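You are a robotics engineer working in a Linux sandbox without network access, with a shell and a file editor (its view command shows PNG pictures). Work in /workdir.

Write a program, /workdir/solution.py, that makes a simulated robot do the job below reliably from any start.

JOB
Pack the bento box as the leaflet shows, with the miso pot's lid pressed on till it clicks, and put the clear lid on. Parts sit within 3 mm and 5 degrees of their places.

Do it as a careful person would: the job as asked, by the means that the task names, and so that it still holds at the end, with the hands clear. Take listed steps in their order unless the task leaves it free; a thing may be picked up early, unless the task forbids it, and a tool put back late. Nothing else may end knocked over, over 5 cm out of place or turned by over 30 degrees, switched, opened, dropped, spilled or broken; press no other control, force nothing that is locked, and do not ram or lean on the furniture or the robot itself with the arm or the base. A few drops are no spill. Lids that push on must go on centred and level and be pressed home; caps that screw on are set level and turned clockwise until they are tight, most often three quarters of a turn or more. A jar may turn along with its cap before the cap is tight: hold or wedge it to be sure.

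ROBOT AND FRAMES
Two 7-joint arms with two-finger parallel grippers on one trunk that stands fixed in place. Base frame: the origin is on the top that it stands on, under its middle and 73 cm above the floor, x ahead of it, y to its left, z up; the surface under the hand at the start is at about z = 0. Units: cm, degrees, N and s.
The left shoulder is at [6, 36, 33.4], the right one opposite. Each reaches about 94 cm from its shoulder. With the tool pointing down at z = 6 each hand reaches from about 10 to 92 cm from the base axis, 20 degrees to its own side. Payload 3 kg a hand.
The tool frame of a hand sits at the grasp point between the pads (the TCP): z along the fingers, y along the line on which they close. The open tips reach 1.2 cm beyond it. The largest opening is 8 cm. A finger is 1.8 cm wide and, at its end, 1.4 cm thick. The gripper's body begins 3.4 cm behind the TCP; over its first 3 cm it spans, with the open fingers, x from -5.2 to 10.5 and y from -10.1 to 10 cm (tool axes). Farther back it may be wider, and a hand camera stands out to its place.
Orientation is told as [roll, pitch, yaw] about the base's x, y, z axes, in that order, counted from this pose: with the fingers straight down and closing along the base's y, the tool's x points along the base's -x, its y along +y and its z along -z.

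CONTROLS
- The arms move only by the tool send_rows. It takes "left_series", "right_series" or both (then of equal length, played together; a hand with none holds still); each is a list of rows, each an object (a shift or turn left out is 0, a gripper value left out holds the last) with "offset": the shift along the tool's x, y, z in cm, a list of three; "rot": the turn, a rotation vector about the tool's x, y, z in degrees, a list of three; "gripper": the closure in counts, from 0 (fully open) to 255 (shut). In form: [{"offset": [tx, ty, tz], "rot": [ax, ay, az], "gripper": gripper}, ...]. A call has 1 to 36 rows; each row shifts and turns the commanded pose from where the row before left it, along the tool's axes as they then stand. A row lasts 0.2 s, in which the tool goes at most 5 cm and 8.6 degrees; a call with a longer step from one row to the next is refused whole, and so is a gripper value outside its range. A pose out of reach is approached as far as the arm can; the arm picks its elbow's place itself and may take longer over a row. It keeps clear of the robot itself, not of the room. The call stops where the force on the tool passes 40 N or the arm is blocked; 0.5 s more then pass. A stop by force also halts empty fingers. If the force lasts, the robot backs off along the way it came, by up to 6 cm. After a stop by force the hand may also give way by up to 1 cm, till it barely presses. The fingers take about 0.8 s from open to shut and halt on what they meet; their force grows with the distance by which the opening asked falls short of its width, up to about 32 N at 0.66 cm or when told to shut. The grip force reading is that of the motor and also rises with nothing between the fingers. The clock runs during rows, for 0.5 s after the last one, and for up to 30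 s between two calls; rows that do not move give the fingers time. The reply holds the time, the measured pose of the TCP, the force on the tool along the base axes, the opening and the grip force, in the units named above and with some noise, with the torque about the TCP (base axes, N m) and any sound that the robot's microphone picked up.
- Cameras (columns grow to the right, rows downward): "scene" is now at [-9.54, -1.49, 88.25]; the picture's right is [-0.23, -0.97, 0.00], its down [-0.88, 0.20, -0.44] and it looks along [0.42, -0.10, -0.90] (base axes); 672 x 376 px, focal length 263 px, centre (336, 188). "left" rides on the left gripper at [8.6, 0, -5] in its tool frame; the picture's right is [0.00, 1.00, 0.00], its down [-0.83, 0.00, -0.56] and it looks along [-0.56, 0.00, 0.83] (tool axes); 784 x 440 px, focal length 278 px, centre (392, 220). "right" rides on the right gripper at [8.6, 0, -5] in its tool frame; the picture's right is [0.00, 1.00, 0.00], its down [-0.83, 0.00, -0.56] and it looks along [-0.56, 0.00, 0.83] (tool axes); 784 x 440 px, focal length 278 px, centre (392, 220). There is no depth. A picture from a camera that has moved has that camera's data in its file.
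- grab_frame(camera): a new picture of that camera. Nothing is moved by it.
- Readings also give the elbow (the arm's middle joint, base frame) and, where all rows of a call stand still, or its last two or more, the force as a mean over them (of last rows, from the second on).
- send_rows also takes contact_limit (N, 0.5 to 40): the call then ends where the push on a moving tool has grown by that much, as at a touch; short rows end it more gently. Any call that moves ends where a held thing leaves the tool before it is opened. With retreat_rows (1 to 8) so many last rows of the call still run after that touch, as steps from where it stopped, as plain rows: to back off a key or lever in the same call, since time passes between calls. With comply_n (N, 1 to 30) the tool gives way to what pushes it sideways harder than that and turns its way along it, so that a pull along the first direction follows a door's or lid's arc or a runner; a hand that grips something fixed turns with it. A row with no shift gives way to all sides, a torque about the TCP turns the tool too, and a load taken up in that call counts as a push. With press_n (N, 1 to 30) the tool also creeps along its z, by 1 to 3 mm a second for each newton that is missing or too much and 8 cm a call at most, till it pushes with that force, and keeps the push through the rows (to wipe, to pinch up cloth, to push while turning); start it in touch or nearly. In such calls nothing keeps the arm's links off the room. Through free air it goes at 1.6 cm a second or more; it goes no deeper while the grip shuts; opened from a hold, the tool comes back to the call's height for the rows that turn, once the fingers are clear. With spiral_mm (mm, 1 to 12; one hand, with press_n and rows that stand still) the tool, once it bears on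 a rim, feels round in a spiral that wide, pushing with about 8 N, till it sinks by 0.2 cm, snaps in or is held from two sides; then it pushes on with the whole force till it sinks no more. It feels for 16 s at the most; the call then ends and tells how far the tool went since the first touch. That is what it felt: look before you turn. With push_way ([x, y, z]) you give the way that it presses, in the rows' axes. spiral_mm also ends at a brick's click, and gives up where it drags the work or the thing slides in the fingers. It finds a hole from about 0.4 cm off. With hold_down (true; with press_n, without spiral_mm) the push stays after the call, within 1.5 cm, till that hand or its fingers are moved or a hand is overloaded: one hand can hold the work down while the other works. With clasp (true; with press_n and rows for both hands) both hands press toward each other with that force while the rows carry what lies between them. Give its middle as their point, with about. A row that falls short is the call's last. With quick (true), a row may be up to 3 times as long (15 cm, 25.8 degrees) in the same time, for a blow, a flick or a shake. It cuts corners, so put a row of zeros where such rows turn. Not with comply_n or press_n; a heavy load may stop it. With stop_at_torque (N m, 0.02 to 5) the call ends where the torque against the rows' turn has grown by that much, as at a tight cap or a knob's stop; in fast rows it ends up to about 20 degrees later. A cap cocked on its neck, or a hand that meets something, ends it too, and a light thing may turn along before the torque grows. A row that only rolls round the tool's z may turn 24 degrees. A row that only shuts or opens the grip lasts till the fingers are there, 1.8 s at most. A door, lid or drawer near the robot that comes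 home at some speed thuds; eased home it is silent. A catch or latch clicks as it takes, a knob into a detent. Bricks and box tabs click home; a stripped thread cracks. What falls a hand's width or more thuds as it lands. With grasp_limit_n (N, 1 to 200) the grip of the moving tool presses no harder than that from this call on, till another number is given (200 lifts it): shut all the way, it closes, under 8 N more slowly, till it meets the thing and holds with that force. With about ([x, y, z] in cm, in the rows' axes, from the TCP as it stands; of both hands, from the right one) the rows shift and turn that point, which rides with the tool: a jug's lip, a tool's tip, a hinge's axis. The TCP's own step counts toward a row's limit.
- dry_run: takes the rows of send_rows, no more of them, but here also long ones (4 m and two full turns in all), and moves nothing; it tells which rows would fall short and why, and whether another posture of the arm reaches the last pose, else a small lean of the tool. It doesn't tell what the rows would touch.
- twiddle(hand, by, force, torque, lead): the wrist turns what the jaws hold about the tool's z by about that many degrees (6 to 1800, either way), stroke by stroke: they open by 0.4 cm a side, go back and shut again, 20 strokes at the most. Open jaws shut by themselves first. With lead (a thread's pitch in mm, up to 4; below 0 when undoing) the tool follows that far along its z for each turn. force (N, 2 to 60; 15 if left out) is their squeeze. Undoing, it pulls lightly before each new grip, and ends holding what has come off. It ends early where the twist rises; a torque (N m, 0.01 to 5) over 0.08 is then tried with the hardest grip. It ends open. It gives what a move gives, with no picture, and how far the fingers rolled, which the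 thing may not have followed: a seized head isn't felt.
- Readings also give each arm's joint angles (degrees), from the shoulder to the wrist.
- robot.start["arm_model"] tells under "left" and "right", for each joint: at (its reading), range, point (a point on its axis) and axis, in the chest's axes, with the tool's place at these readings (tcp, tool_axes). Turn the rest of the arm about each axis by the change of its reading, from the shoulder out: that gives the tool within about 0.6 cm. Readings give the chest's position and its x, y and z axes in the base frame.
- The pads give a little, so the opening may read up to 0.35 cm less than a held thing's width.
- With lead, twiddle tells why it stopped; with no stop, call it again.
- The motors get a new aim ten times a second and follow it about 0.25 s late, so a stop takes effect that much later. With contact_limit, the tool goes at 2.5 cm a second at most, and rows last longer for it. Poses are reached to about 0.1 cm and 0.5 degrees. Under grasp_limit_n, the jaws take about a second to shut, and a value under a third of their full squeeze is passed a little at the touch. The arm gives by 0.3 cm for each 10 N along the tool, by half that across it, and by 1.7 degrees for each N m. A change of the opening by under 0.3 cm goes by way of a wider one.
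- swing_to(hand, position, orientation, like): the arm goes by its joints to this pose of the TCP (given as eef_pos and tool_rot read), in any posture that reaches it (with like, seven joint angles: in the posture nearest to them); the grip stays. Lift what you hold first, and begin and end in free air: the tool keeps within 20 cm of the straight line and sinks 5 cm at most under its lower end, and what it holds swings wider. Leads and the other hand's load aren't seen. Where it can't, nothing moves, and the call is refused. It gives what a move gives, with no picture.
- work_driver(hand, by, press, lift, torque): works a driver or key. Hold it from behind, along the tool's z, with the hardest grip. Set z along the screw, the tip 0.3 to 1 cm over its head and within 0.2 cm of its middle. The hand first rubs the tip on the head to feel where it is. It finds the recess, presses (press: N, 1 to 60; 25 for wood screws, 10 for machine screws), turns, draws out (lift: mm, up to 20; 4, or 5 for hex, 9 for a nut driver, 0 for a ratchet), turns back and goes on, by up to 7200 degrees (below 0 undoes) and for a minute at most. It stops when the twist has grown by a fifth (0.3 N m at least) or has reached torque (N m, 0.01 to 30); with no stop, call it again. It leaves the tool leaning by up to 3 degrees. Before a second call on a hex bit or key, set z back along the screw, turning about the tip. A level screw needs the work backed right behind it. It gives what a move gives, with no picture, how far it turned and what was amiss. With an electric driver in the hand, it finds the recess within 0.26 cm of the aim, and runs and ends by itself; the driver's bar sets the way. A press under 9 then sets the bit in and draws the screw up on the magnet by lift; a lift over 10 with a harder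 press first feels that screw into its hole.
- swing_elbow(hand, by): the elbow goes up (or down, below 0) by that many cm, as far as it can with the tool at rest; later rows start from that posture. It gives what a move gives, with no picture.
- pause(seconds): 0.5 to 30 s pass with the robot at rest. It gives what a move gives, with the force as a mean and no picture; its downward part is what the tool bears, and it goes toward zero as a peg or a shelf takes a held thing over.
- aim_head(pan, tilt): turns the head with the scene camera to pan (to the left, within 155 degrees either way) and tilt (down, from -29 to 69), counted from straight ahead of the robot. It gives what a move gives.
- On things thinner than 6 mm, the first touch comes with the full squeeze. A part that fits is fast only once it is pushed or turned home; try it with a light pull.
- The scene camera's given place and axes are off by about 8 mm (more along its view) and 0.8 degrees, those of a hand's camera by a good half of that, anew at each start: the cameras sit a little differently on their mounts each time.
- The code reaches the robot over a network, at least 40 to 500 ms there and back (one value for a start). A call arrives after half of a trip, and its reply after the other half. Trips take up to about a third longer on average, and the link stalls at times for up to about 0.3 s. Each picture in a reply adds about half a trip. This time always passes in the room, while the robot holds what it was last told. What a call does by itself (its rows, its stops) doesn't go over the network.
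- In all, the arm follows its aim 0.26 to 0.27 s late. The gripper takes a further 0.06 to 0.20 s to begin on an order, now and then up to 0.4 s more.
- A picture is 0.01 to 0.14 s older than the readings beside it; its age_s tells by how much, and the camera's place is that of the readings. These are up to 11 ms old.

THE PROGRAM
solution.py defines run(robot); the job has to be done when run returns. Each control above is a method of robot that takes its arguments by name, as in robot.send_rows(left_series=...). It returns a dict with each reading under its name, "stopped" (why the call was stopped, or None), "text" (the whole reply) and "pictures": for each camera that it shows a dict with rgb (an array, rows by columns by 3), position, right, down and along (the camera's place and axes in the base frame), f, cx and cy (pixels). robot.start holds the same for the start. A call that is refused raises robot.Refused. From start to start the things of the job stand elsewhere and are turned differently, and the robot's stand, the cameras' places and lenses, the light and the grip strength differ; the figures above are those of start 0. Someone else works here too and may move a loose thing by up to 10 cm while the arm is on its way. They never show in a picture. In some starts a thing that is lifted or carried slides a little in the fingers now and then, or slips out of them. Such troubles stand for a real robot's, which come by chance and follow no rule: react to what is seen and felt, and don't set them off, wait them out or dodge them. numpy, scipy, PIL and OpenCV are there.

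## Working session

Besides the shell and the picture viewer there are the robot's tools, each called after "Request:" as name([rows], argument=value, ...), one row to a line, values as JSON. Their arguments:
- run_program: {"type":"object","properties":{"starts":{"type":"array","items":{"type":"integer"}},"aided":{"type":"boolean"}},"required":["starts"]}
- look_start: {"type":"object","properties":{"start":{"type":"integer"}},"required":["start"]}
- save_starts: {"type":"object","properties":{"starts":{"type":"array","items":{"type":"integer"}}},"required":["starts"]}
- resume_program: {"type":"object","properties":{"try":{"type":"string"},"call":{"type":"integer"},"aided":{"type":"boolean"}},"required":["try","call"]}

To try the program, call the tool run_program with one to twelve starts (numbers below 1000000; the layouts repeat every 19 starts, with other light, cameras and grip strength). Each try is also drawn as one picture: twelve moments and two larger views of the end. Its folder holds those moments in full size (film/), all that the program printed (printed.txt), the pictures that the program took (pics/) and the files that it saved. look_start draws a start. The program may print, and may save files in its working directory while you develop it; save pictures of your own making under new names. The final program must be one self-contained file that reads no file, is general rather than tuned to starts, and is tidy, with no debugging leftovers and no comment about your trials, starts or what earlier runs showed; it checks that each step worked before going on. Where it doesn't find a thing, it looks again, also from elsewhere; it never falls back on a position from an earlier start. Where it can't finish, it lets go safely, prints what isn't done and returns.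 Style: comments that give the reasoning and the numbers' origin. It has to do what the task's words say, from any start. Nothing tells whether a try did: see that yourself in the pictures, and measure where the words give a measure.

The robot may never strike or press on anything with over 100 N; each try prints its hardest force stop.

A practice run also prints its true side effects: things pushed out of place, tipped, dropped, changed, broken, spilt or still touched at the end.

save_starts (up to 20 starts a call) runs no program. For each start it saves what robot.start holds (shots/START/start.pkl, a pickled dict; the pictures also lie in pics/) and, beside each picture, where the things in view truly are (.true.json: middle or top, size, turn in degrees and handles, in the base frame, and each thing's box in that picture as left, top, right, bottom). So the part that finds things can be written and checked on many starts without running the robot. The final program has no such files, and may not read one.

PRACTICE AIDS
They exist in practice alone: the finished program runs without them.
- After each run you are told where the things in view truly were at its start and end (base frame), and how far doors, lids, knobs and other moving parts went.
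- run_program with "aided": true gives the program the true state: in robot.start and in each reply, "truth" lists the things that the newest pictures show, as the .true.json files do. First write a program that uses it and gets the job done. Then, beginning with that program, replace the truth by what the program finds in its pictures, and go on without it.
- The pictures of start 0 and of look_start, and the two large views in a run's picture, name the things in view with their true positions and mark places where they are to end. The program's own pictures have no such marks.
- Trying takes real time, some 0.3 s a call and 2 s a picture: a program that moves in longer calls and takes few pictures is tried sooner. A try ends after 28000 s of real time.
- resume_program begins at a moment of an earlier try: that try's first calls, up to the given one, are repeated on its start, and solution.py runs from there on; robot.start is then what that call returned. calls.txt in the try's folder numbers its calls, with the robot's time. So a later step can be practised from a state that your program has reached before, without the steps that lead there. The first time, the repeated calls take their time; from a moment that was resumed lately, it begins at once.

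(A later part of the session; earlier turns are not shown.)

```bash
cd /workdir; wc -l src/*; cat src/00_head.py src/10_arm.py
```

```text
  122 src/00_head.py
  256 src/10_arm.py
   27 src/20_truth.py
  438 src/20_vision.py
   55 src/25_dev.py
  875 src/30_job.py
 1773 total
"""Packs the bento box as its leaflet shows. Units: cm, degrees, N."""
from collections import namedtuple
from dataclasses import dataclass
from itertools import product

import cv2
import numpy as np
from scipy.ndimage import gaussian_filter1d, minimum_filter1d
from scipy.optimize import least_squares
from scipy.spatial.transform import Rotation

# A thing's pose is [x, y, height of its foot, yaw]; a tool's pose is
# [x, y, z, yaw, pitch, roll], the pitch being a lean about the line on which it closes.


@dataclass(frozen=True)
class Part:
    name: str
    size: tuple          # along its own x, y and z; the fingers close along y
    period: int          # turn after which it is the same again; 0 for a round thing
    bite: float = 0.0    # how far the finger tips go down past its top
    force: float = 8.0   # squeeze: food is soft, the cups are thin
    drop: float = 0.0    # height from which it is let go in the box


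@dataclass(eq=False)
class Thing:
    part: Part
    pose: np.ndarray
    place: np.ndarray = None   # in the box's frame, once it has been packed


# The fingers flare out 1.9 cm above their tips and would wedge against the box's wall, so
# the wide pieces are held by their top and let go a little above the floor. A ball is held
# just below its middle and let go with the tips still above its cup's rim.
BOX = Part('bento box', (24.4, 18.4, 4.8), 180)
LONG_DIVIDER = Part('long divider', (23.4, 0.4, 3.8), 180, 1.7, 200)
SHORT_DIVIDER = Part('short divider', (17.4, 0.4, 3.8), 180, 1.7, 200)
RICE = Part('rice roll', (3.0, 5.0, 3.0), 180, 0.9, 8, 0.25)
OMELETTE = Part('omelette slice', (3.2, 4.8, 2.4), 180, 0.75, 8, 0.45)
GREEN_CUP = Part('green side cup', (4.75, 4.75, 2.1), 0, 0.55, 5, 0.5)
ORANGE_CUP = Part('orange side cup', (4.75, 4.75, 2.1), 0, 0.55, 5, 0.5)
MEATBALL = Part('meatball', (3.1, 3.1, 2.8), 0, 1.55, 6, 0.55)
TOMATO = Part('cherry tomato', (2.9, 2.9, 2.6), 0, 1.45, 6, 0.65)
SUSHI = Part('sushi roll', (3.1, 3.1, 2.6), 360, 1.6, 6, 0.15)
POT = Part('miso pot', (2.8, 2.8, 2.6), 0, 1.6, 8, 0.15)
POT_LID = Part('pot lid', (3.1, 3.1, 1.1), 0, 0.8, 15)
CLEAR_LID = Part('bento lid', (25.4, 19.4, 3.3), 180, 1.3, 200)

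FLOOR = 0.5        # the box's floor above the table
RIM = 4.8          # and its rim
RACK = 1.0         # the dividers' foot in their rack
BOARD = 0.8        # the chopping board's top above the table
COVERED = 3.8      # the clear lid's foot when it is home on the box

DIVIDERS = (LONG_DIVIDER, SHORT_DIVIDER)
CUPS = (GREEN_CUP, ORANGE_CUP)
BALLS = (TOMATO, MEATBALL)
# What sits in or on another part, and how far above that part's foot.
SEATS = {MEATBALL: (ORANGE_CUP, 0.4), TOMATO: (GREEN_CUP, 0.4), POT_LID: (POT, 2.0)}

# The leaflet's steps in their order, each with its place as measured on the
# leaflet's plan: from the box's middle to the right, away from the reader, up, turn.
LEAFLET = [
    (LONG_DIVIDER, (0, 0, FLOOR, 0)),
    (SHORT_DIVIDER, (0, 0, FLOOR, 90)),
    (RICE, (-9.6, 4.5, FLOOR, 0)),
    (RICE, (-6.0, 4.5, FLOOR, 0)),
    (RICE, (-2.4, 4.5, FLOOR, 0)),
    (OMELETTE, (-8.3, -4.5, FLOOR, 0)),
    (OMELETTE, (-3.7, -4.5, FLOOR, 0)),
    (ORANGE_CUP, (8.7, 4.5, FLOOR, 0)),
    (GREEN_CUP, (3.3, 4.5, FLOOR, 0)),
    (MEATBALL, (8.7, 4.5, FLOOR + 0.4, 0)),
    (TOMATO, (3.3, 4.5, FLOOR + 0.4, 0)),
    (SUSHI, (2.4, -4.5, FLOOR, 0)),
    (SUSHI, (6.0, -4.5, FLOOR, 0)),
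    (POT, (9.6, -4.5, FLOOR, 0)),
    (POT_LID, (9.6, -4.5, FLOOR + 2.0, 0)),
    (CLEAR_LID, (0, 0, COVERED, 0)),
]


class Trouble(Exception):
    """A step that could not be done."""


def wrap(angle, period=360):
    return (angle + period / 2) % period - period / 2


def heading(yaw):
    return np.array([np.cos(np.radians(yaw)), np.sin(np.radians(yaw))])


def bearing(vector):
    return np.degrees(np.arctan2(vector[1], vector[0]))


def apart(a, b):
    """Distance between two places, seen from above."""
    return float(np.hypot(a[0] - b[0], a[1] - b[1]))


def placed(pose, points):
    """Points of a thing's own frame, in the base frame."""
    c, s = heading(pose[3])
    return np.asarray(points, float) @ np.array([[c, s, 0], [-s, c, 0], [0, 0, 1]]) + pose[:3]


def compose(pose, inner):
    """The pose of what sits at `inner` in the frame of a thing at `pose`."""
    return np.append(placed(pose, inner[:3]), pose[3] + inner[3])


def relative(pose, other):
    """The pose `other` in the frame of a thing at `pose`."""
    c, s = heading(pose[3])
    x, y, z = other[:3] - pose[:3]
    return np.array([c * x + s * y, c * y - s * x, z, other[3] - pose[3]])


# ------------------------------------------------------------------ the arms

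SHOULDERS = {'left': np.array([6.0, 36.0, 33.4]), 'right': np.array([6.0, -36.0, 33.4])}
CAMERA_MOUNT = np.array([8.6, 0.0, -5.0])
CAMERA_DOWN = 34     # the pitch at which a hand's camera looks straight down
TIP = 1.2            # the finger tips beyond the TCP
FARTHEST = 66.0      # x that the wrist's top may reach: the wall behind the leaflet is at 75
TRAVEL = 8.5         # TCP height at which the finger tips clear the box's rim by 2.5 cm


def tool_axes(yaw, pitch, roll=0.0):
    turn = Rotation.from_euler('xyz', [roll, pitch, yaw], degrees=True)
    return turn.as_matrix() @ np.diag([-1.0, 1.0, -1.0])


def tool_for_camera(x, y, z, yaw, pitch):
    """The tool's pose that puts its camera at x, y, z."""
    return np.r_[np.array([x, y, z]) - tool_axes(yaw, pitch) @ CAMERA_MOUNT, yaw, pitch, 0]


def overreach(tool):
    """How far the wrist, whose top is 31 behind the TCP, comes too near the back wall."""
    return max(tool[0] - 31 * tool_axes(*tool[3:])[0, 2] - FARTHEST, 0)


def raised(tool, z):
    return np.r_[tool[:2], z, tool[3:]]


def swung(tool, pivot, turn):
    """The tool's pose after a turn (a rotation vector in the base's axes) about a point."""
    rotation = Rotation.from_rotvec(turn, degrees=True)
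    axes = rotation.as_matrix() @ tool_axes(*tool[3:]) @ tool_axes(0, 0)
    roll, pitch, yaw = Rotation.from_matrix(axes).as_euler('xyz', degrees=True)
    return np.r_[pivot + rotation.apply(tool[:3] - pivot), tool[3] + wrap(yaw - tool[3]), pitch, roll]


def hand_blocks(opening):
    """The hand as blocks (lowest and highest corner) in the tool's frame, for y >= 0.

    The first three are the body, the electronics and the camera; the others make
    a finger, which is 1.4 thick and from 1.9 above its tip flares by 0.7 for each cm.
    """
    blocks = [[[-2.7, -1, -12], [2.7, 10.1, -3.4]],
              [[-5.7, -1, -12], [-2.7, 3.5, -5.2]],
              [[2.7, -1, -12], [11.0, 2.4, -5.7]]]
    for flare in (0, 0.15, 0.3, 0.45, 0.6, 0.75, 0.9, 1.2):
        lowest = TIP - (1.85 + flare / 0.7 if flare else 0)
        blocks.append([[-0.9, opening / 2, -3.4], [0.9, opening / 2 + 1.38 + flare, lowest]])
    return np.array(blocks)


class Arm:
    """One arm. Rows are steps from the commanded pose, so that pose is tracked here."""

    def __init__(self, robot, side):
        self.robot, self.side = robot, side
        self.sign = 1 if side == 'right' else -1
        self.shoulder = SHOULDERS[side]
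        self.other_shoulder = SHOULDERS['left' if side == 'right' else 'right']
        self.aim = np.zeros(6)
        self.holding = False
        self.clicks = 0
        self._read(robot.start)
        self._adopt()

    def _read(self, reply):
        def reading(name):
            return reply[f'{self.side}_{name}']
        roll, pitch, yaw = reading('tool_rot')
        self.at = np.r_[reading('eef_pos'), self.aim[3] + wrap(yaw - self.aim[3]), pitch, roll]
        self.opening = reading('opening')
        self.joints = reading('joint angles')
        text = reply.get('text', '')
        self.text = text  # DEV
        self.force = np.array(reply.get(f'{self.side}_mean force', reading('wrist_force')))  # DEV
        self.torque = np.array(reading('torque'))  # DEV
        self.clicks += any(line.startswith('heard') and ('snap' in line or 'click' in line)
                           for line in text.splitlines())
        if 'left the tool' in text or self.opening < 0.15:
            self.holding = False

    def _adopt(self):
        """After a stop, or a pose out of reach, the robot goes on from where it is."""
        self.aim = self.at.copy()

    def _rows(self, way, step, turn):
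        """Rows through the poses of `way`, each with the pose that it ends at."""
        rows, last, axes = [], self.aim, tool_axes(*self.aim[3:])
        for goal in way:
            start = last
            count = max(np.linalg.norm(goal[:3] - start[:3]) / step,
                        np.linalg.norm(goal[3:] - start[3:]) / turn, 1)
            for pose in np.linspace(start, goal, int(np.ceil(count)) + 1)[1:]:
                new_axes = tool_axes(*pose[3:])
                rot = Rotation.from_matrix(axes.T @ new_axes).as_rotvec(degrees=True)
                row = {'offset': (axes.T @ (pose[:3] - last[:3])).tolist(), 'rot': rot.tolist()}
                rows.append((row, pose))
                last, axes = pose, new_axes
        return rows

    def _send(self, rows, **options):
        reply = self.robot.send_rows(**{f'{self.side}_series': rows}, **options)
        self._read(reply)
        return reply['stopped']

    def move(self, *way, step=4.0, opening=None, **options):
        """Goes through the poses in straight lines. Tells whether it got to the last."""
        rows = self._rows([np.asarray(pose, float) for pose in way], step, turn=6.5)
        if opening is not None:
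            # The fingers are empty; under a grasp limit they would close too slowly.
            rows[0][0]['gripper'], options['grasp_limit_n'] = self._counts(opening), 200
        for first in range(0, len(rows), 36):
            batch = rows[first:first + 36]
            self.aim = batch[-1][1]
            stopped = self._send([row for row, _ in batch], **options)
            if (stopped or np.linalg.norm(self.at[:3] - self.aim[:3]) > 0.6
                    or np.abs(self.at[3:] - self.aim[3:]).max() > 3):
                self._adopt()
                return False
        return True

    def feel_to(self, goal, limit=3.0, step=0.5):
        """Goes slowly to `goal`, unless it touches something with `limit` first."""
        return self.move(self.aim + goal - self.at, step=step, contact_limit=limit)

    def trim(self, goal, within=0.06):
        """Takes out what is read to be left of the way to `goal`. Tells whether it moved freely.

        The joints stick and slip by about 1 mm, so a full correction would overshoot.
        """
        for _ in range(5):
            error = goal - self.at
            if np.hypot(*error[:2]) < within and abs(error[2]) < 0.12 and abs(error[3]) < 5 * within:
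                break
            if not self.move(self.aim + 0.65 * error, contact_limit=3):
                return False
        return True

    def drag(self, shift, force):
        """Moves by `shift` while pressing down; the first rows let the push build up."""
        self.move(*[self.aim] * 3, self.aim + shift, step=0.1, press_n=force)
        self._adopt()

    @staticmethod
    def _counts(opening):
        return int(round(255 * (1 - min(max(opening, 0), 8) / 8)))

    def open_to(self, opening):
        self.holding = False
        if self._send([{'gripper': self._counts(opening)}]):
            self._adopt()

    def shut(self, force):
        if self._send([{'gripper': 255}], grasp_limit_n=force):
            self._adopt()

    def rest(self, seconds=0.5):
        self._read(self.robot.pause(seconds=seconds))

    def azimuth(self, place):
        return bearing(place[:2] - self.shoulder[:2])

    def yaw_for(self, place, yaw):
        """`yaw` plus the whole turns that the last joint needs (its range: -209 to 119)."""
        middle = self.azimuth(place) + self.sign * 45
        return middle + wrap(yaw - middle)

    def ease(self, tool):
        """How far (cm) a pose lies within what the arm reaches with its elbow up.

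        From the arm's model: the wrist is 20.7 behind the TCP and 8.8 to the side
        of the tool's axis, and can be from 21.1 to 71.9 away from the shoulder.
        """
        along = tool_axes(*tool[3:])[:, 2]
        flange = tool[:3] - 20.7 * along - self.shoulder
        outward = np.append(flange[:2], 0)
        outward -= (outward @ along) * along
        wrist = np.linalg.norm(flange - 8.8 * outward / np.linalg.norm(outward))
        twist = tool[3] - self.azimuth(tool) - self.sign * 45
        if overreach(tool) > 0.01:
            return -overreach(tool)
        return min(wrist - 21.3, 70.5 - wrist, (150 - abs(twist)) / 10)

    def can_follow(self, *way):
        """Asks the robot whether all of this way is in reach and clear of itself."""
        rows = [row for row, _ in self._rows(way, step=25.0, turn=60.0)]
        return 'fall short' not in self.robot.dry_run(**{f'{self.side}_series': rows})['text']

    def route(self, start, goal, height=TRAVEL):
        """A way from one pose to another: up, across and down.

        It bends round the arm's own shoulder, which the tool can't come near, and
        near the other arm's base it goes straight in and out, without turning.
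        """
        height = max(height, min(start[2], goal[2]))
        ends = []
        for pose in (start, goal):
            above = raised(pose, max(height, pose[2]))
            away = above[:2] - self.other_shoulder[:2]
            gap = np.linalg.norm(away)
            clear = above.copy()
            clear[:2] += away / gap * max(23.0 - gap, 0)
            ends.append((above, clear))
        (rise, leave), (arrive, come) = ends
        count = int(apart(leave, come) / 12) + 2
        across = np.linspace(leave, come, count)
        nearest = min(apart(leave, self.shoulder), apart(come, self.shoulder), 40)
        for pose in across:
            pose[:2] += heading(self.azimuth(pose)) * max(nearest - apart(pose, self.shoulder), 0)
        way, last = [], start
        for pose in [rise, *across, arrive, goal]:
            if np.abs(pose - last).max() > 0.02:
                way.append(pose)
                last = pose
        return way or [goal]

    def travel(self, goal, **options):
        return self.move(*self.route(self.aim, np.asarray(goal, float)), **options)

    def lift_elbow(self):
        """Near its shoulder the arm lets its elbow sink outward, where it could meet a wall.

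        This brings it back into the upright plane through shoulder and hand; the two
        links are 32.66 and 39.28 long. The hand has to be empty.
        """
        if abs(self.joints[2]) < 40:
            return
        self.move(raised(self.aim, max(self.aim[2], 16)))
        radius = max(apart(self.aim, self.shoulder), 36)
        azimuth = self.azimuth(self.aim)
        pose = np.r_[self.shoulder[:2] + radius * heading(azimuth), 22, self.aim[3], 0, 0]
        out, up = radius - 8.8, pose[2] - 12.7
        span = min(np.hypot(out, up), 70)
        elbow = 206.8 - np.degrees(np.arccos((32.66**2 + 39.28**2 - span**2) / (2 * 32.66 * 39.28)))
        upper = bearing([up, out]) - 14.6 - np.degrees(
            np.arccos((32.66**2 + span**2 - 39.28**2) / (2 * 32.66 * span)))
        like = [self.sign * azimuth, upper, 0, elbow, 0, 180 - upper - elbow,
                self.sign * (azimuth - pose[3])]
        try:
            self._read(self.robot.swing_to(hand=self.side, position=pose[:3].tolist(),
                                           orientation=[0, 0, float(wrap(pose[3]))],
                                           like=[float(angle) for angle in like]))
        except self.robot.Refused:
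            return
        self.aim = pose
        if np.abs(self.at - pose).max() > 1:
            self._adopt()

    def park(self):
        """Waits high above its own side of the table, out of the other arm's way."""
        spot = np.r_[(46.0, -37, 44) if self.side == 'right' else (42.0, 46, 42), 0, 0, 0]
        if np.abs(self.aim - spot).max() > 1:
            self.move(raised(self.aim, max(self.aim[2] + 4, 16)), spot)
```

```bash
cd /workdir; cat src/30_job.py | head -520
```

```text
# ------------------------------------------------------------------ gripping

# tool: the tool's pose; width: of the thing between the fingers; opening: before closing.
Grip = namedtuple('Grip', 'arm tool width opening')
HOVER = 4.6   # the last look is taken from this far above a grip


def clearance(tool, opening, obstacles):
    """Least distance between the hand and the obstacles' points, or the board's level."""
    axes, blocks = tool_axes(*tool[3:]), hand_blocks(opening)
    lowest = tool[2] + np.minimum(blocks[:3, 0] * axes[2], blocks[:3, 1] * axes[2]).sum(1).min()
    points = (obstacles[np.hypot(*(obstacles[:, :2] - tool[:2]).T) < 15] - tool[:3]) @ axes
    points[:, 1] = np.abs(points[:, 1])
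    beyond = np.maximum(blocks[:, None, 0] - points, points - blocks[:, None, 1])
    gaps = np.linalg.norm(np.maximum(beyond, 0), axis=2) + np.minimum(beyond.max(2), 0)
    return min(gaps.min(initial=9.0), lowest - BOARD)


def base_gap(arm, tool):
    """How far the hand's body is from the axis of the other arm's base; it needs about 10 cm."""
    corners = np.array([[x, side * high[1], high[2]] for low, high in hand_blocks(0)[:3]
                        for x in (low[0], high[0]) for side in np.linspace(-1, 1, 5)])
    points = corners @ tool_axes(*tool[3:]).T + tool[:3]
    return np.hypot(*(points[:, :2] - arm.other_shoulder[:2]).T).min()


def wall_points(part, pose, inset=0.0):
    """Points all over a thing's sides."""
    a, b, height = np.array(part.size) - [2 * inset, 2 * inset, 0]
    if part is CLEAR_LID:
        height = 1.3
    if part.period == 180:
        corners = np.array([[a, b], [-a, b], [-a, -b], [a, -b], [a, b]]) / 2
        edge = np.vstack([np.linspace(p, q, int(apart(p, q) / 0.6) + 2)
                          for p, q in zip(corners, corners[1:])])
    else:
        edge = heading(np.arange(0, 360, 15)).T * a / 2
    return placed(pose, np.vstack([np.c_[edge, np.full(len(edge), z)] for z in np.arange(height, 0, -1.0)]))


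def covers(part, pose, point, margin=0.0):
    """Whether a point lies within a thing's outline, seen from above."""
    x, y = relative(pose, np.r_[point[:2], 0, 0])[:2]
    if part.period != 180:
        return np.hypot(x, y) < part.size[0] / 2 + margin
    return abs(x) < part.size[0] / 2 + margin and abs(y) < part.size[1] / 2 + margin


def tool_to_put(goal, held, like):
    """The tool's pose, near `like`, that brings a thing held at `held` (in its frame) to `goal`."""
    tool = np.r_[compose(goal, relative(held, np.zeros(4))), like[4:]]
    tool[3] = like[3] + wrap(tool[3] - like[3])
    return tool


# ------------------------------------------------------------------ the table

# Places from which the hand's camera looks down to search the table; the first
# three take in all of it, the others look past what the fingers may have hidden.
STATIONS = [(38, -5, 40), (40, -33, 34), (31, 20, 34),
            (46, 8, 34), (38, 28, 30), (46, -18, 32), (28, -32, 32), (22, 8, 30), (48, -40, 36)]
# Things that are easily told go first; a doubtful one can't then be taken to lie on them.
SEARCH_ORDER = (CLEAR_LID, POT_LID, GREEN_CUP, ORANGE_CUP, OMELETTE, SUSHI, RICE, POT,
                LONG_DIVIDER, SHORT_DIVIDER, TOMATO, MEATBALL)
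SURE = 0.4    # likeness times the outline's support, above which a thing counts as seen


class Table:
    """What is where, as seen by the hands' cameras."""

    def __init__(self, robot):
        self.robot = robot
        self.arms = {side: Arm(robot, side) for side in ('right', 'left')}
        self.mounts, self.colours = {}, {}
        self.arm = None      # the one at work; the other waits out of its way
        self.box = None
        self.things = []

    def look(self):
        arm = self.arm
        picture = self.robot.grab_frame(camera=arm.side)['pictures'][arm.side]
        view = View(picture, self.mounts.get(arm.side, np.zeros(6)), arm.opening, arm.holding)
        self.colours[arm.side] = table_colour(view, self.colours.get(arm.side))
        if self.colours[arm.side] is None:
            raise Trouble('the table is not to be seen')
        view.balance(self.colours[arm.side])
        return view

    def look_from(self, x, y, z, yaw=0.0, pitch=CAMERA_DOWN):
        """Looks with the camera there, or as near to that as the arm gets with ease."""
        arm = self.arm
        tool = tool_for_camera(x, y, z, yaw, pitch)
        tool[3] = arm.yaw_for(tool, yaw)
        tool[0] -= overreach(tool)
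        outward = heading(arm.azimuth(tool)) * (1 if apart(tool, arm.shoulder) < 50 else -1)
        for _ in range(30):
            if arm.ease(tool) > 1.5 and base_gap(arm, tool) > 12:
                break
            tool[:2] += outward if arm.ease(tool) <= 1.5 else heading(bearing(tool[:2] - arm.other_shoulder[:2]))
        arm.travel(tool, opening=None if arm.holding else 8)
        return self.look()

    def look_down_on(self, place, z, pitch=24.0):
        """Looks straight down on a place, with as little turning of the hand as will do.

        At the usual pitch the place shows well clear of the fingers.
        """
        arm = self.arm
        if arm.holding:
            # A load is kept level, so the camera stands back instead.
            back = (z - RIM) * np.tan(np.radians(25.5 - arm.aim[4]))
            return self.look_from(*place[:2] - back * heading(arm.aim[3]), z, *arm.aim[3:5])

        def awkwardness(yaw):
            tool = tool_for_camera(*place[:2], z, yaw, pitch)
            return (abs(yaw - arm.aim[3]) + 60 * max(0, 3 - arm.ease(tool))
                    + 60 * max(0, 12 - base_gap(arm, tool)) + 20 * max(0, tool[0] - 48))
        yaws = [arm.aim[3], *arm.sign * np.arange(0.0, 181, 45)]
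        return self.look_from(*place[:2], z, min(yaws, key=awkwardness), pitch)

    def use(self, arm):
        if arm is self.arm:
            return
        for other in self.arms.values():
            if other is not arm:
                other.park()
        self.arm = arm
        if self.box is None:
            # The hand starts above the leaflet, which stands 26 cm high.
            arm.move(raised(arm.aim, max(arm.aim[2], 34)))
        elif arm.side not in self.mounts:
            self.calibrate()
        else:
            # The two arms read places about 1 mm apart.
            self.locate_box()

    def calibrate(self):
        """Finds how the camera really sits on the hand: it may be off by up to 1 cm.

        Shifted views tell the camera's turn, turned views its shift.
        """
        s = self.arm.sign
        for _ in range(3):
            views = [self.look_from(self.box[0] + dx, self.box[1] + dy, *rest) for dx, dy, *rest in (
                (3, 14 * s, 27), (3, -14 * s, 27), (-6, 0, 20, 0, 0),
                (0, -11 * s, 19, 90 * s, 0), (9, 0, 20, 180 * s, 0))]
            mount, box, agreement = calibrate(views, self.box)
            note('calibrated', self.arm.side, mount, box, agreement)  # DEV
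            # The box may have been moved between the pictures; one more has to bear them out.
            if agreement > 0.4:
                self.mounts[self.arm.side] = mount
                self.set_box(box)
                self.locate_box()
                if apart(box, self.box) < 0.25:
                    return
            else:
                self.find_box()
        raise Trouble('the box does not keep still enough to set the camera by')

    def packed(self, part):
        return next((thing for thing in self.things if thing.part is part and thing.place is not None), None)

    def seat(self, part):
        """The packed thing that `part` belongs in or on, if any."""
        return self.packed(SEATS[part][0]) if part in SEATS else None

    def foot_height(self, view, part, pose):
        """What a thing stands on: its seat, the box's floor, the rack, the board or the table."""
        if part in (BOX, CLEAR_LID):
            return 0.0
        if self.seat(part) and apart(self.seat(part).pose, pose) < 1.5:
            return FLOOR + SEATS[part][1]
        if covers(BOX, self.box, pose):
            return FLOOR
        if part in DIVIDERS:
            return RACK
        around = view.project(pose[:3] * [1, 1, 0] + ring(*np.add(part.size[:2], 1.6), BOARD))[None]
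        board, table = (view.sample(view.paint(paint), around).sum() for paint in ('board', 'table'))
        return BOARD if board > table else 0.0

    @staticmethod
    def measure(view, part, pose):
        """Fits a thing that is near `pose`. Gives its pose, and how sure it is to be there."""
        pose, agreement = fit(view, part, pose, (0, 1, 3) if part.period == 180 else (0, 1))
        if part is SUSHI:
            turn = filling_turn(view, pose)
            if turn is None:
                return pose, 0.0
            pose[3] += wrap(turn - pose[3])
        return pose, agreement * min(likeness(view, part, pose), 1)

    def candidates(self, view, part, middle, radius):
        """(sureness, pose) of all that looks like `part` near a place, the surest first."""
        level = {BOX: 0, CLEAR_LID: 0, LONG_DIVIDER: RACK, SHORT_DIVIDER: RACK}.get(part, BOARD / 2)
        found = []
        for pose in matches(view, part, middle, radius, level):
            foot = self.foot_height(view, part, pose)
            ray = pose[:3] + [0, 0, part.size[2] * 0.7] - view.position
            pose[:3] += ray * (foot - level) / ray[2]
            pose, sureness = self.measure(view, part, pose)
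            found.append((sureness, pose))
        return sorted(found, key=lambda entry: -entry[0])

    def taken(self, part, pose, but=None):
        """Whether this place is known to hold another thing that `part` doesn't stack with."""
        stacks = [{top, seat} for top, (seat, _) in SEATS.items()]
        return any(covers(thing.part, thing.pose, pose, 0.5) or covers(part, pose, thing.pose)
                   for thing in self.things
                   if thing is not but and not (thing.place is not None and {part, thing.part} in stacks))

    def believable(self, sureness, pose):
        """The box's walls mirror things, so it takes more to believe in one there."""
        return sureness > SURE + 0.15 * covers(BOX, self.box, pose, 1.0)

    def find_box(self):
        for station in STATIONS:
            view = self.look_from(*station)
            for pose in matches(view, BOX, view.position, 22, 0)[:2]:
                # Till the camera is set, the box may seem 1 cm too high or too low.
                pose, agreement = fit(view, BOX, pose, (0, 1, 2, 3), 1.0)
                if agreement * likeness(view, BOX, pose) > 0.65:
                    self.set_box(pose * [1, 1, 0, 1])
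                    return
        raise Trouble('the box is not to be found')

    def set_box(self, pose):
        """The box is the same both ways round; its x axis is taken to point to the right."""
        pose[3] = -90 + wrap(pose[3] + 90, 180)
        for thing in self.things:
            if covers(BOX, self.box, thing.pose):
                thing.pose = compose(pose, relative(self.box, thing.pose))
        self.box = pose

    def see_box(self, view):
        """Measures the box again. Tells whether the picture showed it well."""
        pose, sureness = fit(view, BOX, self.box, reach=0.5)
        if sureness < 0.55:
            for sureness, pose in self.candidates(view, BOX, self.box, 13)[:1]:
                sureness -= 0.1
        note('   box', pose - self.box, sureness, DEV.error(BOX, pose))  # DEV
        if sureness >= 0.55:
            self.set_box(pose)
        return sureness >= 0.55

    def locate_box(self):
        """Measures the box with all of its rim in view, looking again if it has moved."""
        low = 31 if self.arm.holding else 26
        for z in (low, low + 9, low + 2):
            before = self.box
            if (self.see_box(self.look_down_on(self.box, z, CAMERA_DOWN))
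                    and apart(before, self.box) < 2 and z < low + 9):
                return
        self.find_box()

    def box_still(self, view):
        """Whether a close, slanting picture (good to 0.2 cm) shows the box where it was."""
        pose, agreement = fit(view, BOX, self.box, reach=0.5, strict=False)
        note('   box still?', pose - self.box, agreement, DEV.error(BOX, self.box))  # DEV
        return agreement > 0.45 and apart(pose, self.box) < 0.3 and abs(pose[3] - self.box[3]) < 1.3

    def survey(self):
        """Finds all that is still to be packed, looking from one station after another."""
        wanted = [part for part, _ in LEAFLET]
        self.things = [thing for thing in self.things if thing.place is not None]
        for thing in self.things:
            wanted.remove(thing.part)
        views = [self.look_from(*station) for station in STATIONS[:2]]
        for station in STATIONS[2:]:
            views.append(self.look_from(*station))
            for part in SEARCH_ORDER:
                found = [entry for view in views if part in wanted
                         for entry in self.candidates(view, part, view.position, 0.75 * view.position[2])]
                for sureness, pose in sorted(found, key=lambda entry: -entry[0]):
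                    if part in wanted and not self.taken(part, pose) and self.believable(sureness, pose):
                        self.things.append(Thing(part, pose))
                        wanted.remove(part)
                        note('found', part.name, pose, sureness, DEV.error(part, pose))  # DEV
            if not wanted:
                return
            views = []
        raise Trouble('not found: ' + ', '.join(part.name for part in wanted))

    def seek(self, view, thing, radius):
        """(sureness, pose) of the best match for a thing near its last place that is not another thing."""
        return next((entry for entry in self.candidates(view, thing.part, thing.pose, radius)
                     if not self.taken(thing.part, entry[1], thing)), (0.0, thing.pose))

    def see(self, view, thing, radius=13.0):
        """Measures a thing again, where it was or else near by. Tells whether it was seen."""
        part = thing.part
        pose, sureness = self.measure(view, part, thing.pose)
        if sureness < SURE + 0.15:
            other = self.seek(view, thing, radius)
            if other[0] > sureness + 0.1:
                sureness, pose = other
        note('   see', part.name, pose, '%.2f' % sureness, DEV.error(part, pose))  # DEV
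        if sureness > SURE:
            pose[3] = thing.pose[3] + (wrap(pose[3] - thing.pose[3], part.period) if part.period else 0)
            thing.pose = pose
        return sureness > SURE

    def inspect(self, thing):
        """Measures the box, then a thing in it from straight above. Tells whether it was seen."""
        self.locate_box()
        # The lamp may glare in one picture, so the next is taken from a little aside.
        for shift, z in (((0, 0), 18), ((1.5, 1.5), 21), ((-1.5, -1.5), 17), ((0, 0), 24)):
            view = self.look_down_on(thing.pose[:2] + shift, z)
            if self.see(view, thing, 2.0):
                # The rim in the same picture cancels the arm's error, but the part
                # of it that shows from so near is too small to be trusted far.
                rim, agreement = fit(view, BOX, self.box, reach=0.2)
                note('   rim', rim - self.box, agreement)  # DEV
                if agreement > 0.3 and apart(rim, self.box) < 0.2 and abs(rim[3] - self.box[3]) < 0.6:
                    thing.pose = compose(self.box, relative(rim, thing.pose))
                return True
        return False

    def find(self, thing):
        """Looks for a thing that is not where it was: from above that place, then all over."""
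        thing.place = None
        self.locate_box()
        sureness, pose = self.seek(self.look_down_on(thing.pose, 27), thing, 20)
        note('   FIND', thing.part.name, pose, sureness, DEV.error(thing.part, pose))  # DEV
        if self.believable(sureness, pose):
            thing.pose = pose
        else:
            self.survey()

    def obstacles(self, but):
        return np.vstack([wall_points(BOX, self.box), wall_points(BOX, self.box, 0.4)]
                         + [wall_points(thing.part, thing.pose) for thing in self.things if thing is not but])

    def free_spots(self, thing):
        """Poses on the board or table, with room all round, where a thing can be set down."""
        view = self.look_from(32, 18, 30, self.arm.sign * 45.0)
        xs, ys = np.arange(12, 48, 0.25), np.arange(-30, 40, 0.25)
        spots = []
        for paint, z in (('board', BOARD), ('table', 0.0)):
            bare = cv2.blur(view.from_above(view.paint(paint) * view.clear, xs, ys, z), (3, 3)) > 0.5
            room = cv2.distanceTransform(np.pad(bare, 1).astype(np.uint8), cv2.DIST_L2, 5)[1:-1, 1:-1] * 0.25
            spots += [np.array([xs[i], ys[j], z, self.box[3]])
                      for i, j in np.argwhere(room[::6, ::6] > 3.6) * 6]
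        return spots


# ------------------------------------------------------------------ the job

class Packer(Table):

    def grips(self, arm, thing, pitches):
        """Ways for this arm to grip a thing from above, clear of all else."""
        part, pose = thing.part, thing.pose
        obstacles = self.obstacles(thing)
        tight = covers(BOX, self.box, pose)
        if part is CLEAR_LID:
            turns = {turn: (6.0, 1.2)[turn % 180 == 0] for turn in (0, 90, 180, 270)}
        elif part.period == 180:
            turns = {turn: part.size[turn % 180 == 0] for turn in (0, 90, 180, 270)}
        else:
            turns = {turn: part.size[1] for turn in range(0, 360, 15)}
        # In the box there may be room only for a shallower, narrower grip.
        sizes = [(bite, spare) for bite in np.arange(part.bite, 0.24, -0.15)[:9 if tight else 1]
                 for spare in ((2.0,) if part is CLEAR_LID else (1.4, 0.8, 0.45))]
        for pitch, (turn, width) in product(pitches, turns.items()):
            for bite, spare in sizes if width < 7 else []:
                height = part.size[2] - bite + TIP * np.cos(np.radians(pitch))
                tool = np.r_[compose(pose, np.array([0, 0, height, turn])), pitch, 0]
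                tool[:2] += heading(tool[3]) * 0.8 * np.sin(np.radians(pitch))
                tool[3] = arm.yaw_for(tool, tool[3])
                if min(arm.ease(tool), arm.ease(raised(tool, TRAVEL + 1)), base_gap(arm, tool) - 9.5) < 0:
                    break
                shifted = (tool + np.r_[shift * heading(tool[3] + 90), 0, 0, 0, 0]
                           for shift in ((0, 0.1, -0.1, 0.2, -0.2) if tight else (0,)))
                tool = next((t for t in shifted if clearance(t, width + spare, obstacles) > 0.11), None)
                if tool is not None:
                    yield Grip(arm, tool, width, width + spare)
                    break

    def puts(self, grip, thing, goal):
        """Poses of the tool that set the thing at `goal`, the fingers closing across the box."""
        part, held = thing.part, relative(grip.tool[:4], thing.pose)
        if part.period == 0:
            yaws = [goal[3] + held[3], goal[3] + held[3] + 180]
        elif part is CLEAR_LID or part in DIVIDERS or abs(wrap(held[3], 180)) < 1:
            yaws = [goal[3], goal[3] + 180][:360 // part.period]
        else:
            yaws = []
        if part is OMELETTE and yaws:
            yaws = [thing.pose[3] + wrap(goal[3] - thing.pose[3], 180)]
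        for yaw in yaws:
            tool = tool_to_put(np.append(goal[:3], yaw), held, grip.tool)
            tool[3] = grip.arm.yaw_for(tool, tool[3])
            yield tool

    def effort(self, grip, put):
        """How awkward a grip and its put are; infinite if out of reach."""
        arm, tool = grip.arm, grip.tool
        ease = min(arm.ease(pose) for pose in (tool, put, raised(put, max(put[2], TRAVEL + 1))))
        if ease < 0:
            return np.inf
        cost = (60 * (arm.side == 'left') + 2 * abs(tool[4]) - 30 * (grip.opening - grip.width)
                + 60 * max(0, 2 - ease) + 30 * max(0, 11.5 - base_gap(arm, tool))
                + 0.2 * abs(put[3] - tool[3]) + 0.2 * abs(put[3] - 90 * arm.sign))
        # Beyond the box stands the leaflet: there the hand's long side is kept
        # parallel to it, and the camera toward the robot.
        if tool[0] > self.box[0] + 10 and abs(tool[1] - self.box[1]) < 24 and tool[2] < 3:
            cost += 1.5 * abs(wrap(tool[3]))
        return cost

    def choose(self, options):
        """The easiest of the (grip, put) options that the robot confirms to be in reach."""
        ranked = sorted(((self.effort(*option), k) for k, option in enumerate(options)))
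        for cost, k in ranked[:20]:
            grip, put = options[k]
            if cost < np.inf:
                arm = grip.arm
                self.use(arm)
                if arm.can_follow(*arm.route(arm.aim, grip.tool), *arm.route(grip.tool, put)):
                    return grip, put
                note('   no', arm.side, grip.tool, put, base_gap(arm, grip.tool))  # DEV
        return None

    def plan(self, thing, goal):
        """A grip, where to bring it, and whether that is the goal or a stop on the way."""
        part = thing.part
        pitches = (0, 15, 25, 33, 40) if part is CLEAR_LID else (0,)
        choice = self.choose([(grip, put) for arm in self.arms.values()
                              for grip in self.grips(arm, thing, pitches)
                              for put in self.puts(grip, thing, goal)])
        if choice:
            return *choice, True
        # No upright hand gets both ends. It is fetched with a leaning one, and set
        # down, square to the box, at a spot that both hands reach upright.
        spots = sorted(self.free_spots(thing), key=lambda spot: apart(spot, thing.pose) + 3 * sum(
            max(0, 3 - arm.ease(np.r_[spot[:2], TRAVEL + 1, 90 * arm.sign, 0, 0])) * 10 for arm in self.arms.values()))
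        obstacles, options = self.obstacles(thing), []
        for arm in self.arms.values():
            for grip in self.grips(arm, thing, (0, -10, -18, -25, -31, 15, 30, 40)):
                held = relative(grip.tool[:4], thing.pose)
                for spot in spots[:12:3]:
                    put = tool_to_put(spot if part.period else np.append(spot[:3], thing.pose[3]), held, grip.tool)
                    put[3] = arm.yaw_for(put, put[3])
                    if clearance(put, grip.opening, obstacles) > 0.3:
                        options.append((grip, put))
                        break
        choice = self.choose(options)
        if not choice:
            raise Trouble(f'the {part.name} is out of reach')
        return *choice, False

    def sight(self, thing, grip):
        """Brings the hand over a thing. Gives the grip's pose, or None if the thing has moved."""
        arm, part, planned = self.arm, thing.part, thing.pose.copy()
        # A long thing, or one in the box, shows well only from above; the close
        # look then just has to tell that nothing has moved since.
        large, boxed = part.size[0] > 10, covers(BOX, self.box, planned)
        seen = True
        if part in DIVIDERS:
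            view = self.look_from(planned[0] - 3.5, planned[1], 24, wrap(planned[3] + 90, 180), 14)
            pose = between_ends(view, part, thing.pose) if self.see(view, thing) else None
            seen = pose is not None
            if seen:
                thing.pose = pose
                note('   ends', DEV.error(part, pose))  # DEV
        elif large:
            seen = self.see(self.look_from(*planned[:2], 24, wrap(planned[3] + 90, 180)), thing)
        elif boxed:
            seen = self.inspect(thing)
        if seen and apart(thing.pose, planned) < 1.0:
            tool = tool_to_put(thing.pose, relative(grip.tool[:4], planned), grip.tool)
            arm.travel(raised(tool, max(tool[2] + HOVER, 7.2)), opening=grip.opening)
            view = self.look()
            if large:
                pose, agreement = fit(view, part, thing.pose, reach=0.3)
                note('   hover', relative(thing.pose, pose), agreement)  # DEV
                seen = agreement > 0.25 and abs(relative(thing.pose, pose)[1]) < 0.3
            elif not boxed:
                seen = self.see(view, thing)
        if not seen:
            self.find(thing)
        elif apart(thing.pose, planned) < 1.0 and abs(thing.pose[3] - planned[3]) < 10:
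            return tool_to_put(thing.pose, relative(grip.tool[:4], planned), grip.tool)
        return None

    def take(self, thing, grip):
        """Grips a thing. Gives its pose in the tool's frame, or None if it has to be planned anew."""
        arm, part = self.arm, thing.part
        tool = self.sight(thing, grip)
        if tool is None:
            return None
        if abs(arm.opening - grip.opening) > 0.12:
            arm.open_to(grip.opening)
        # In the box the fingers first have to pass between wall and divider.
        boxed = covers(BOX, self.box, thing.pose)
        above = raised(tool, RIM + TIP + 0.2 if boxed else tool[2] + part.bite + 0.5)
        if (arm.feel_to(above) and arm.trim(above, 0.05 if boxed else 0.12)
                and (arm.feel_to(tool) or arm.at[2] < tool[2] + 0.2 or arm.feel_to(tool))):
            arm.trim(tool, 0.15)
            arm.shut(part.force)
            note('   shut', arm.at - tool, arm.opening)  # DEV
            # The pads give, so the opening reads up to 0.35 less than the width.
            arm.holding = max(grip.width - 0.5, 0.15) < arm.opening < grip.width + 0.25
        if not arm.holding:
            note('   MISSED', arm.at - tool, arm.opening, DEV.mark(self, 'missed'))  # DEV
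            arm.open_to(grip.opening)
            arm.move(raised(arm.aim, TRAVEL), step=2.0)
            self.find(thing)
            return None
        self.origin = grip._replace(tool=arm.at.copy())
        # The fingers have centred and squared it; along them it is where it was seen.
        held = relative(arm.at[:4], thing.pose)
        held[1] = 0
        if part.period == 180:
            held[3] -= wrap(held[3], 90)
        return held

    def lift(self, height):
        """Raises the load gently and straight up, so that it doesn't swing in the light grip."""
        arm = self.arm
        return arm.move(raised(arm.aim, height), step=0.5) and arm.holding
```

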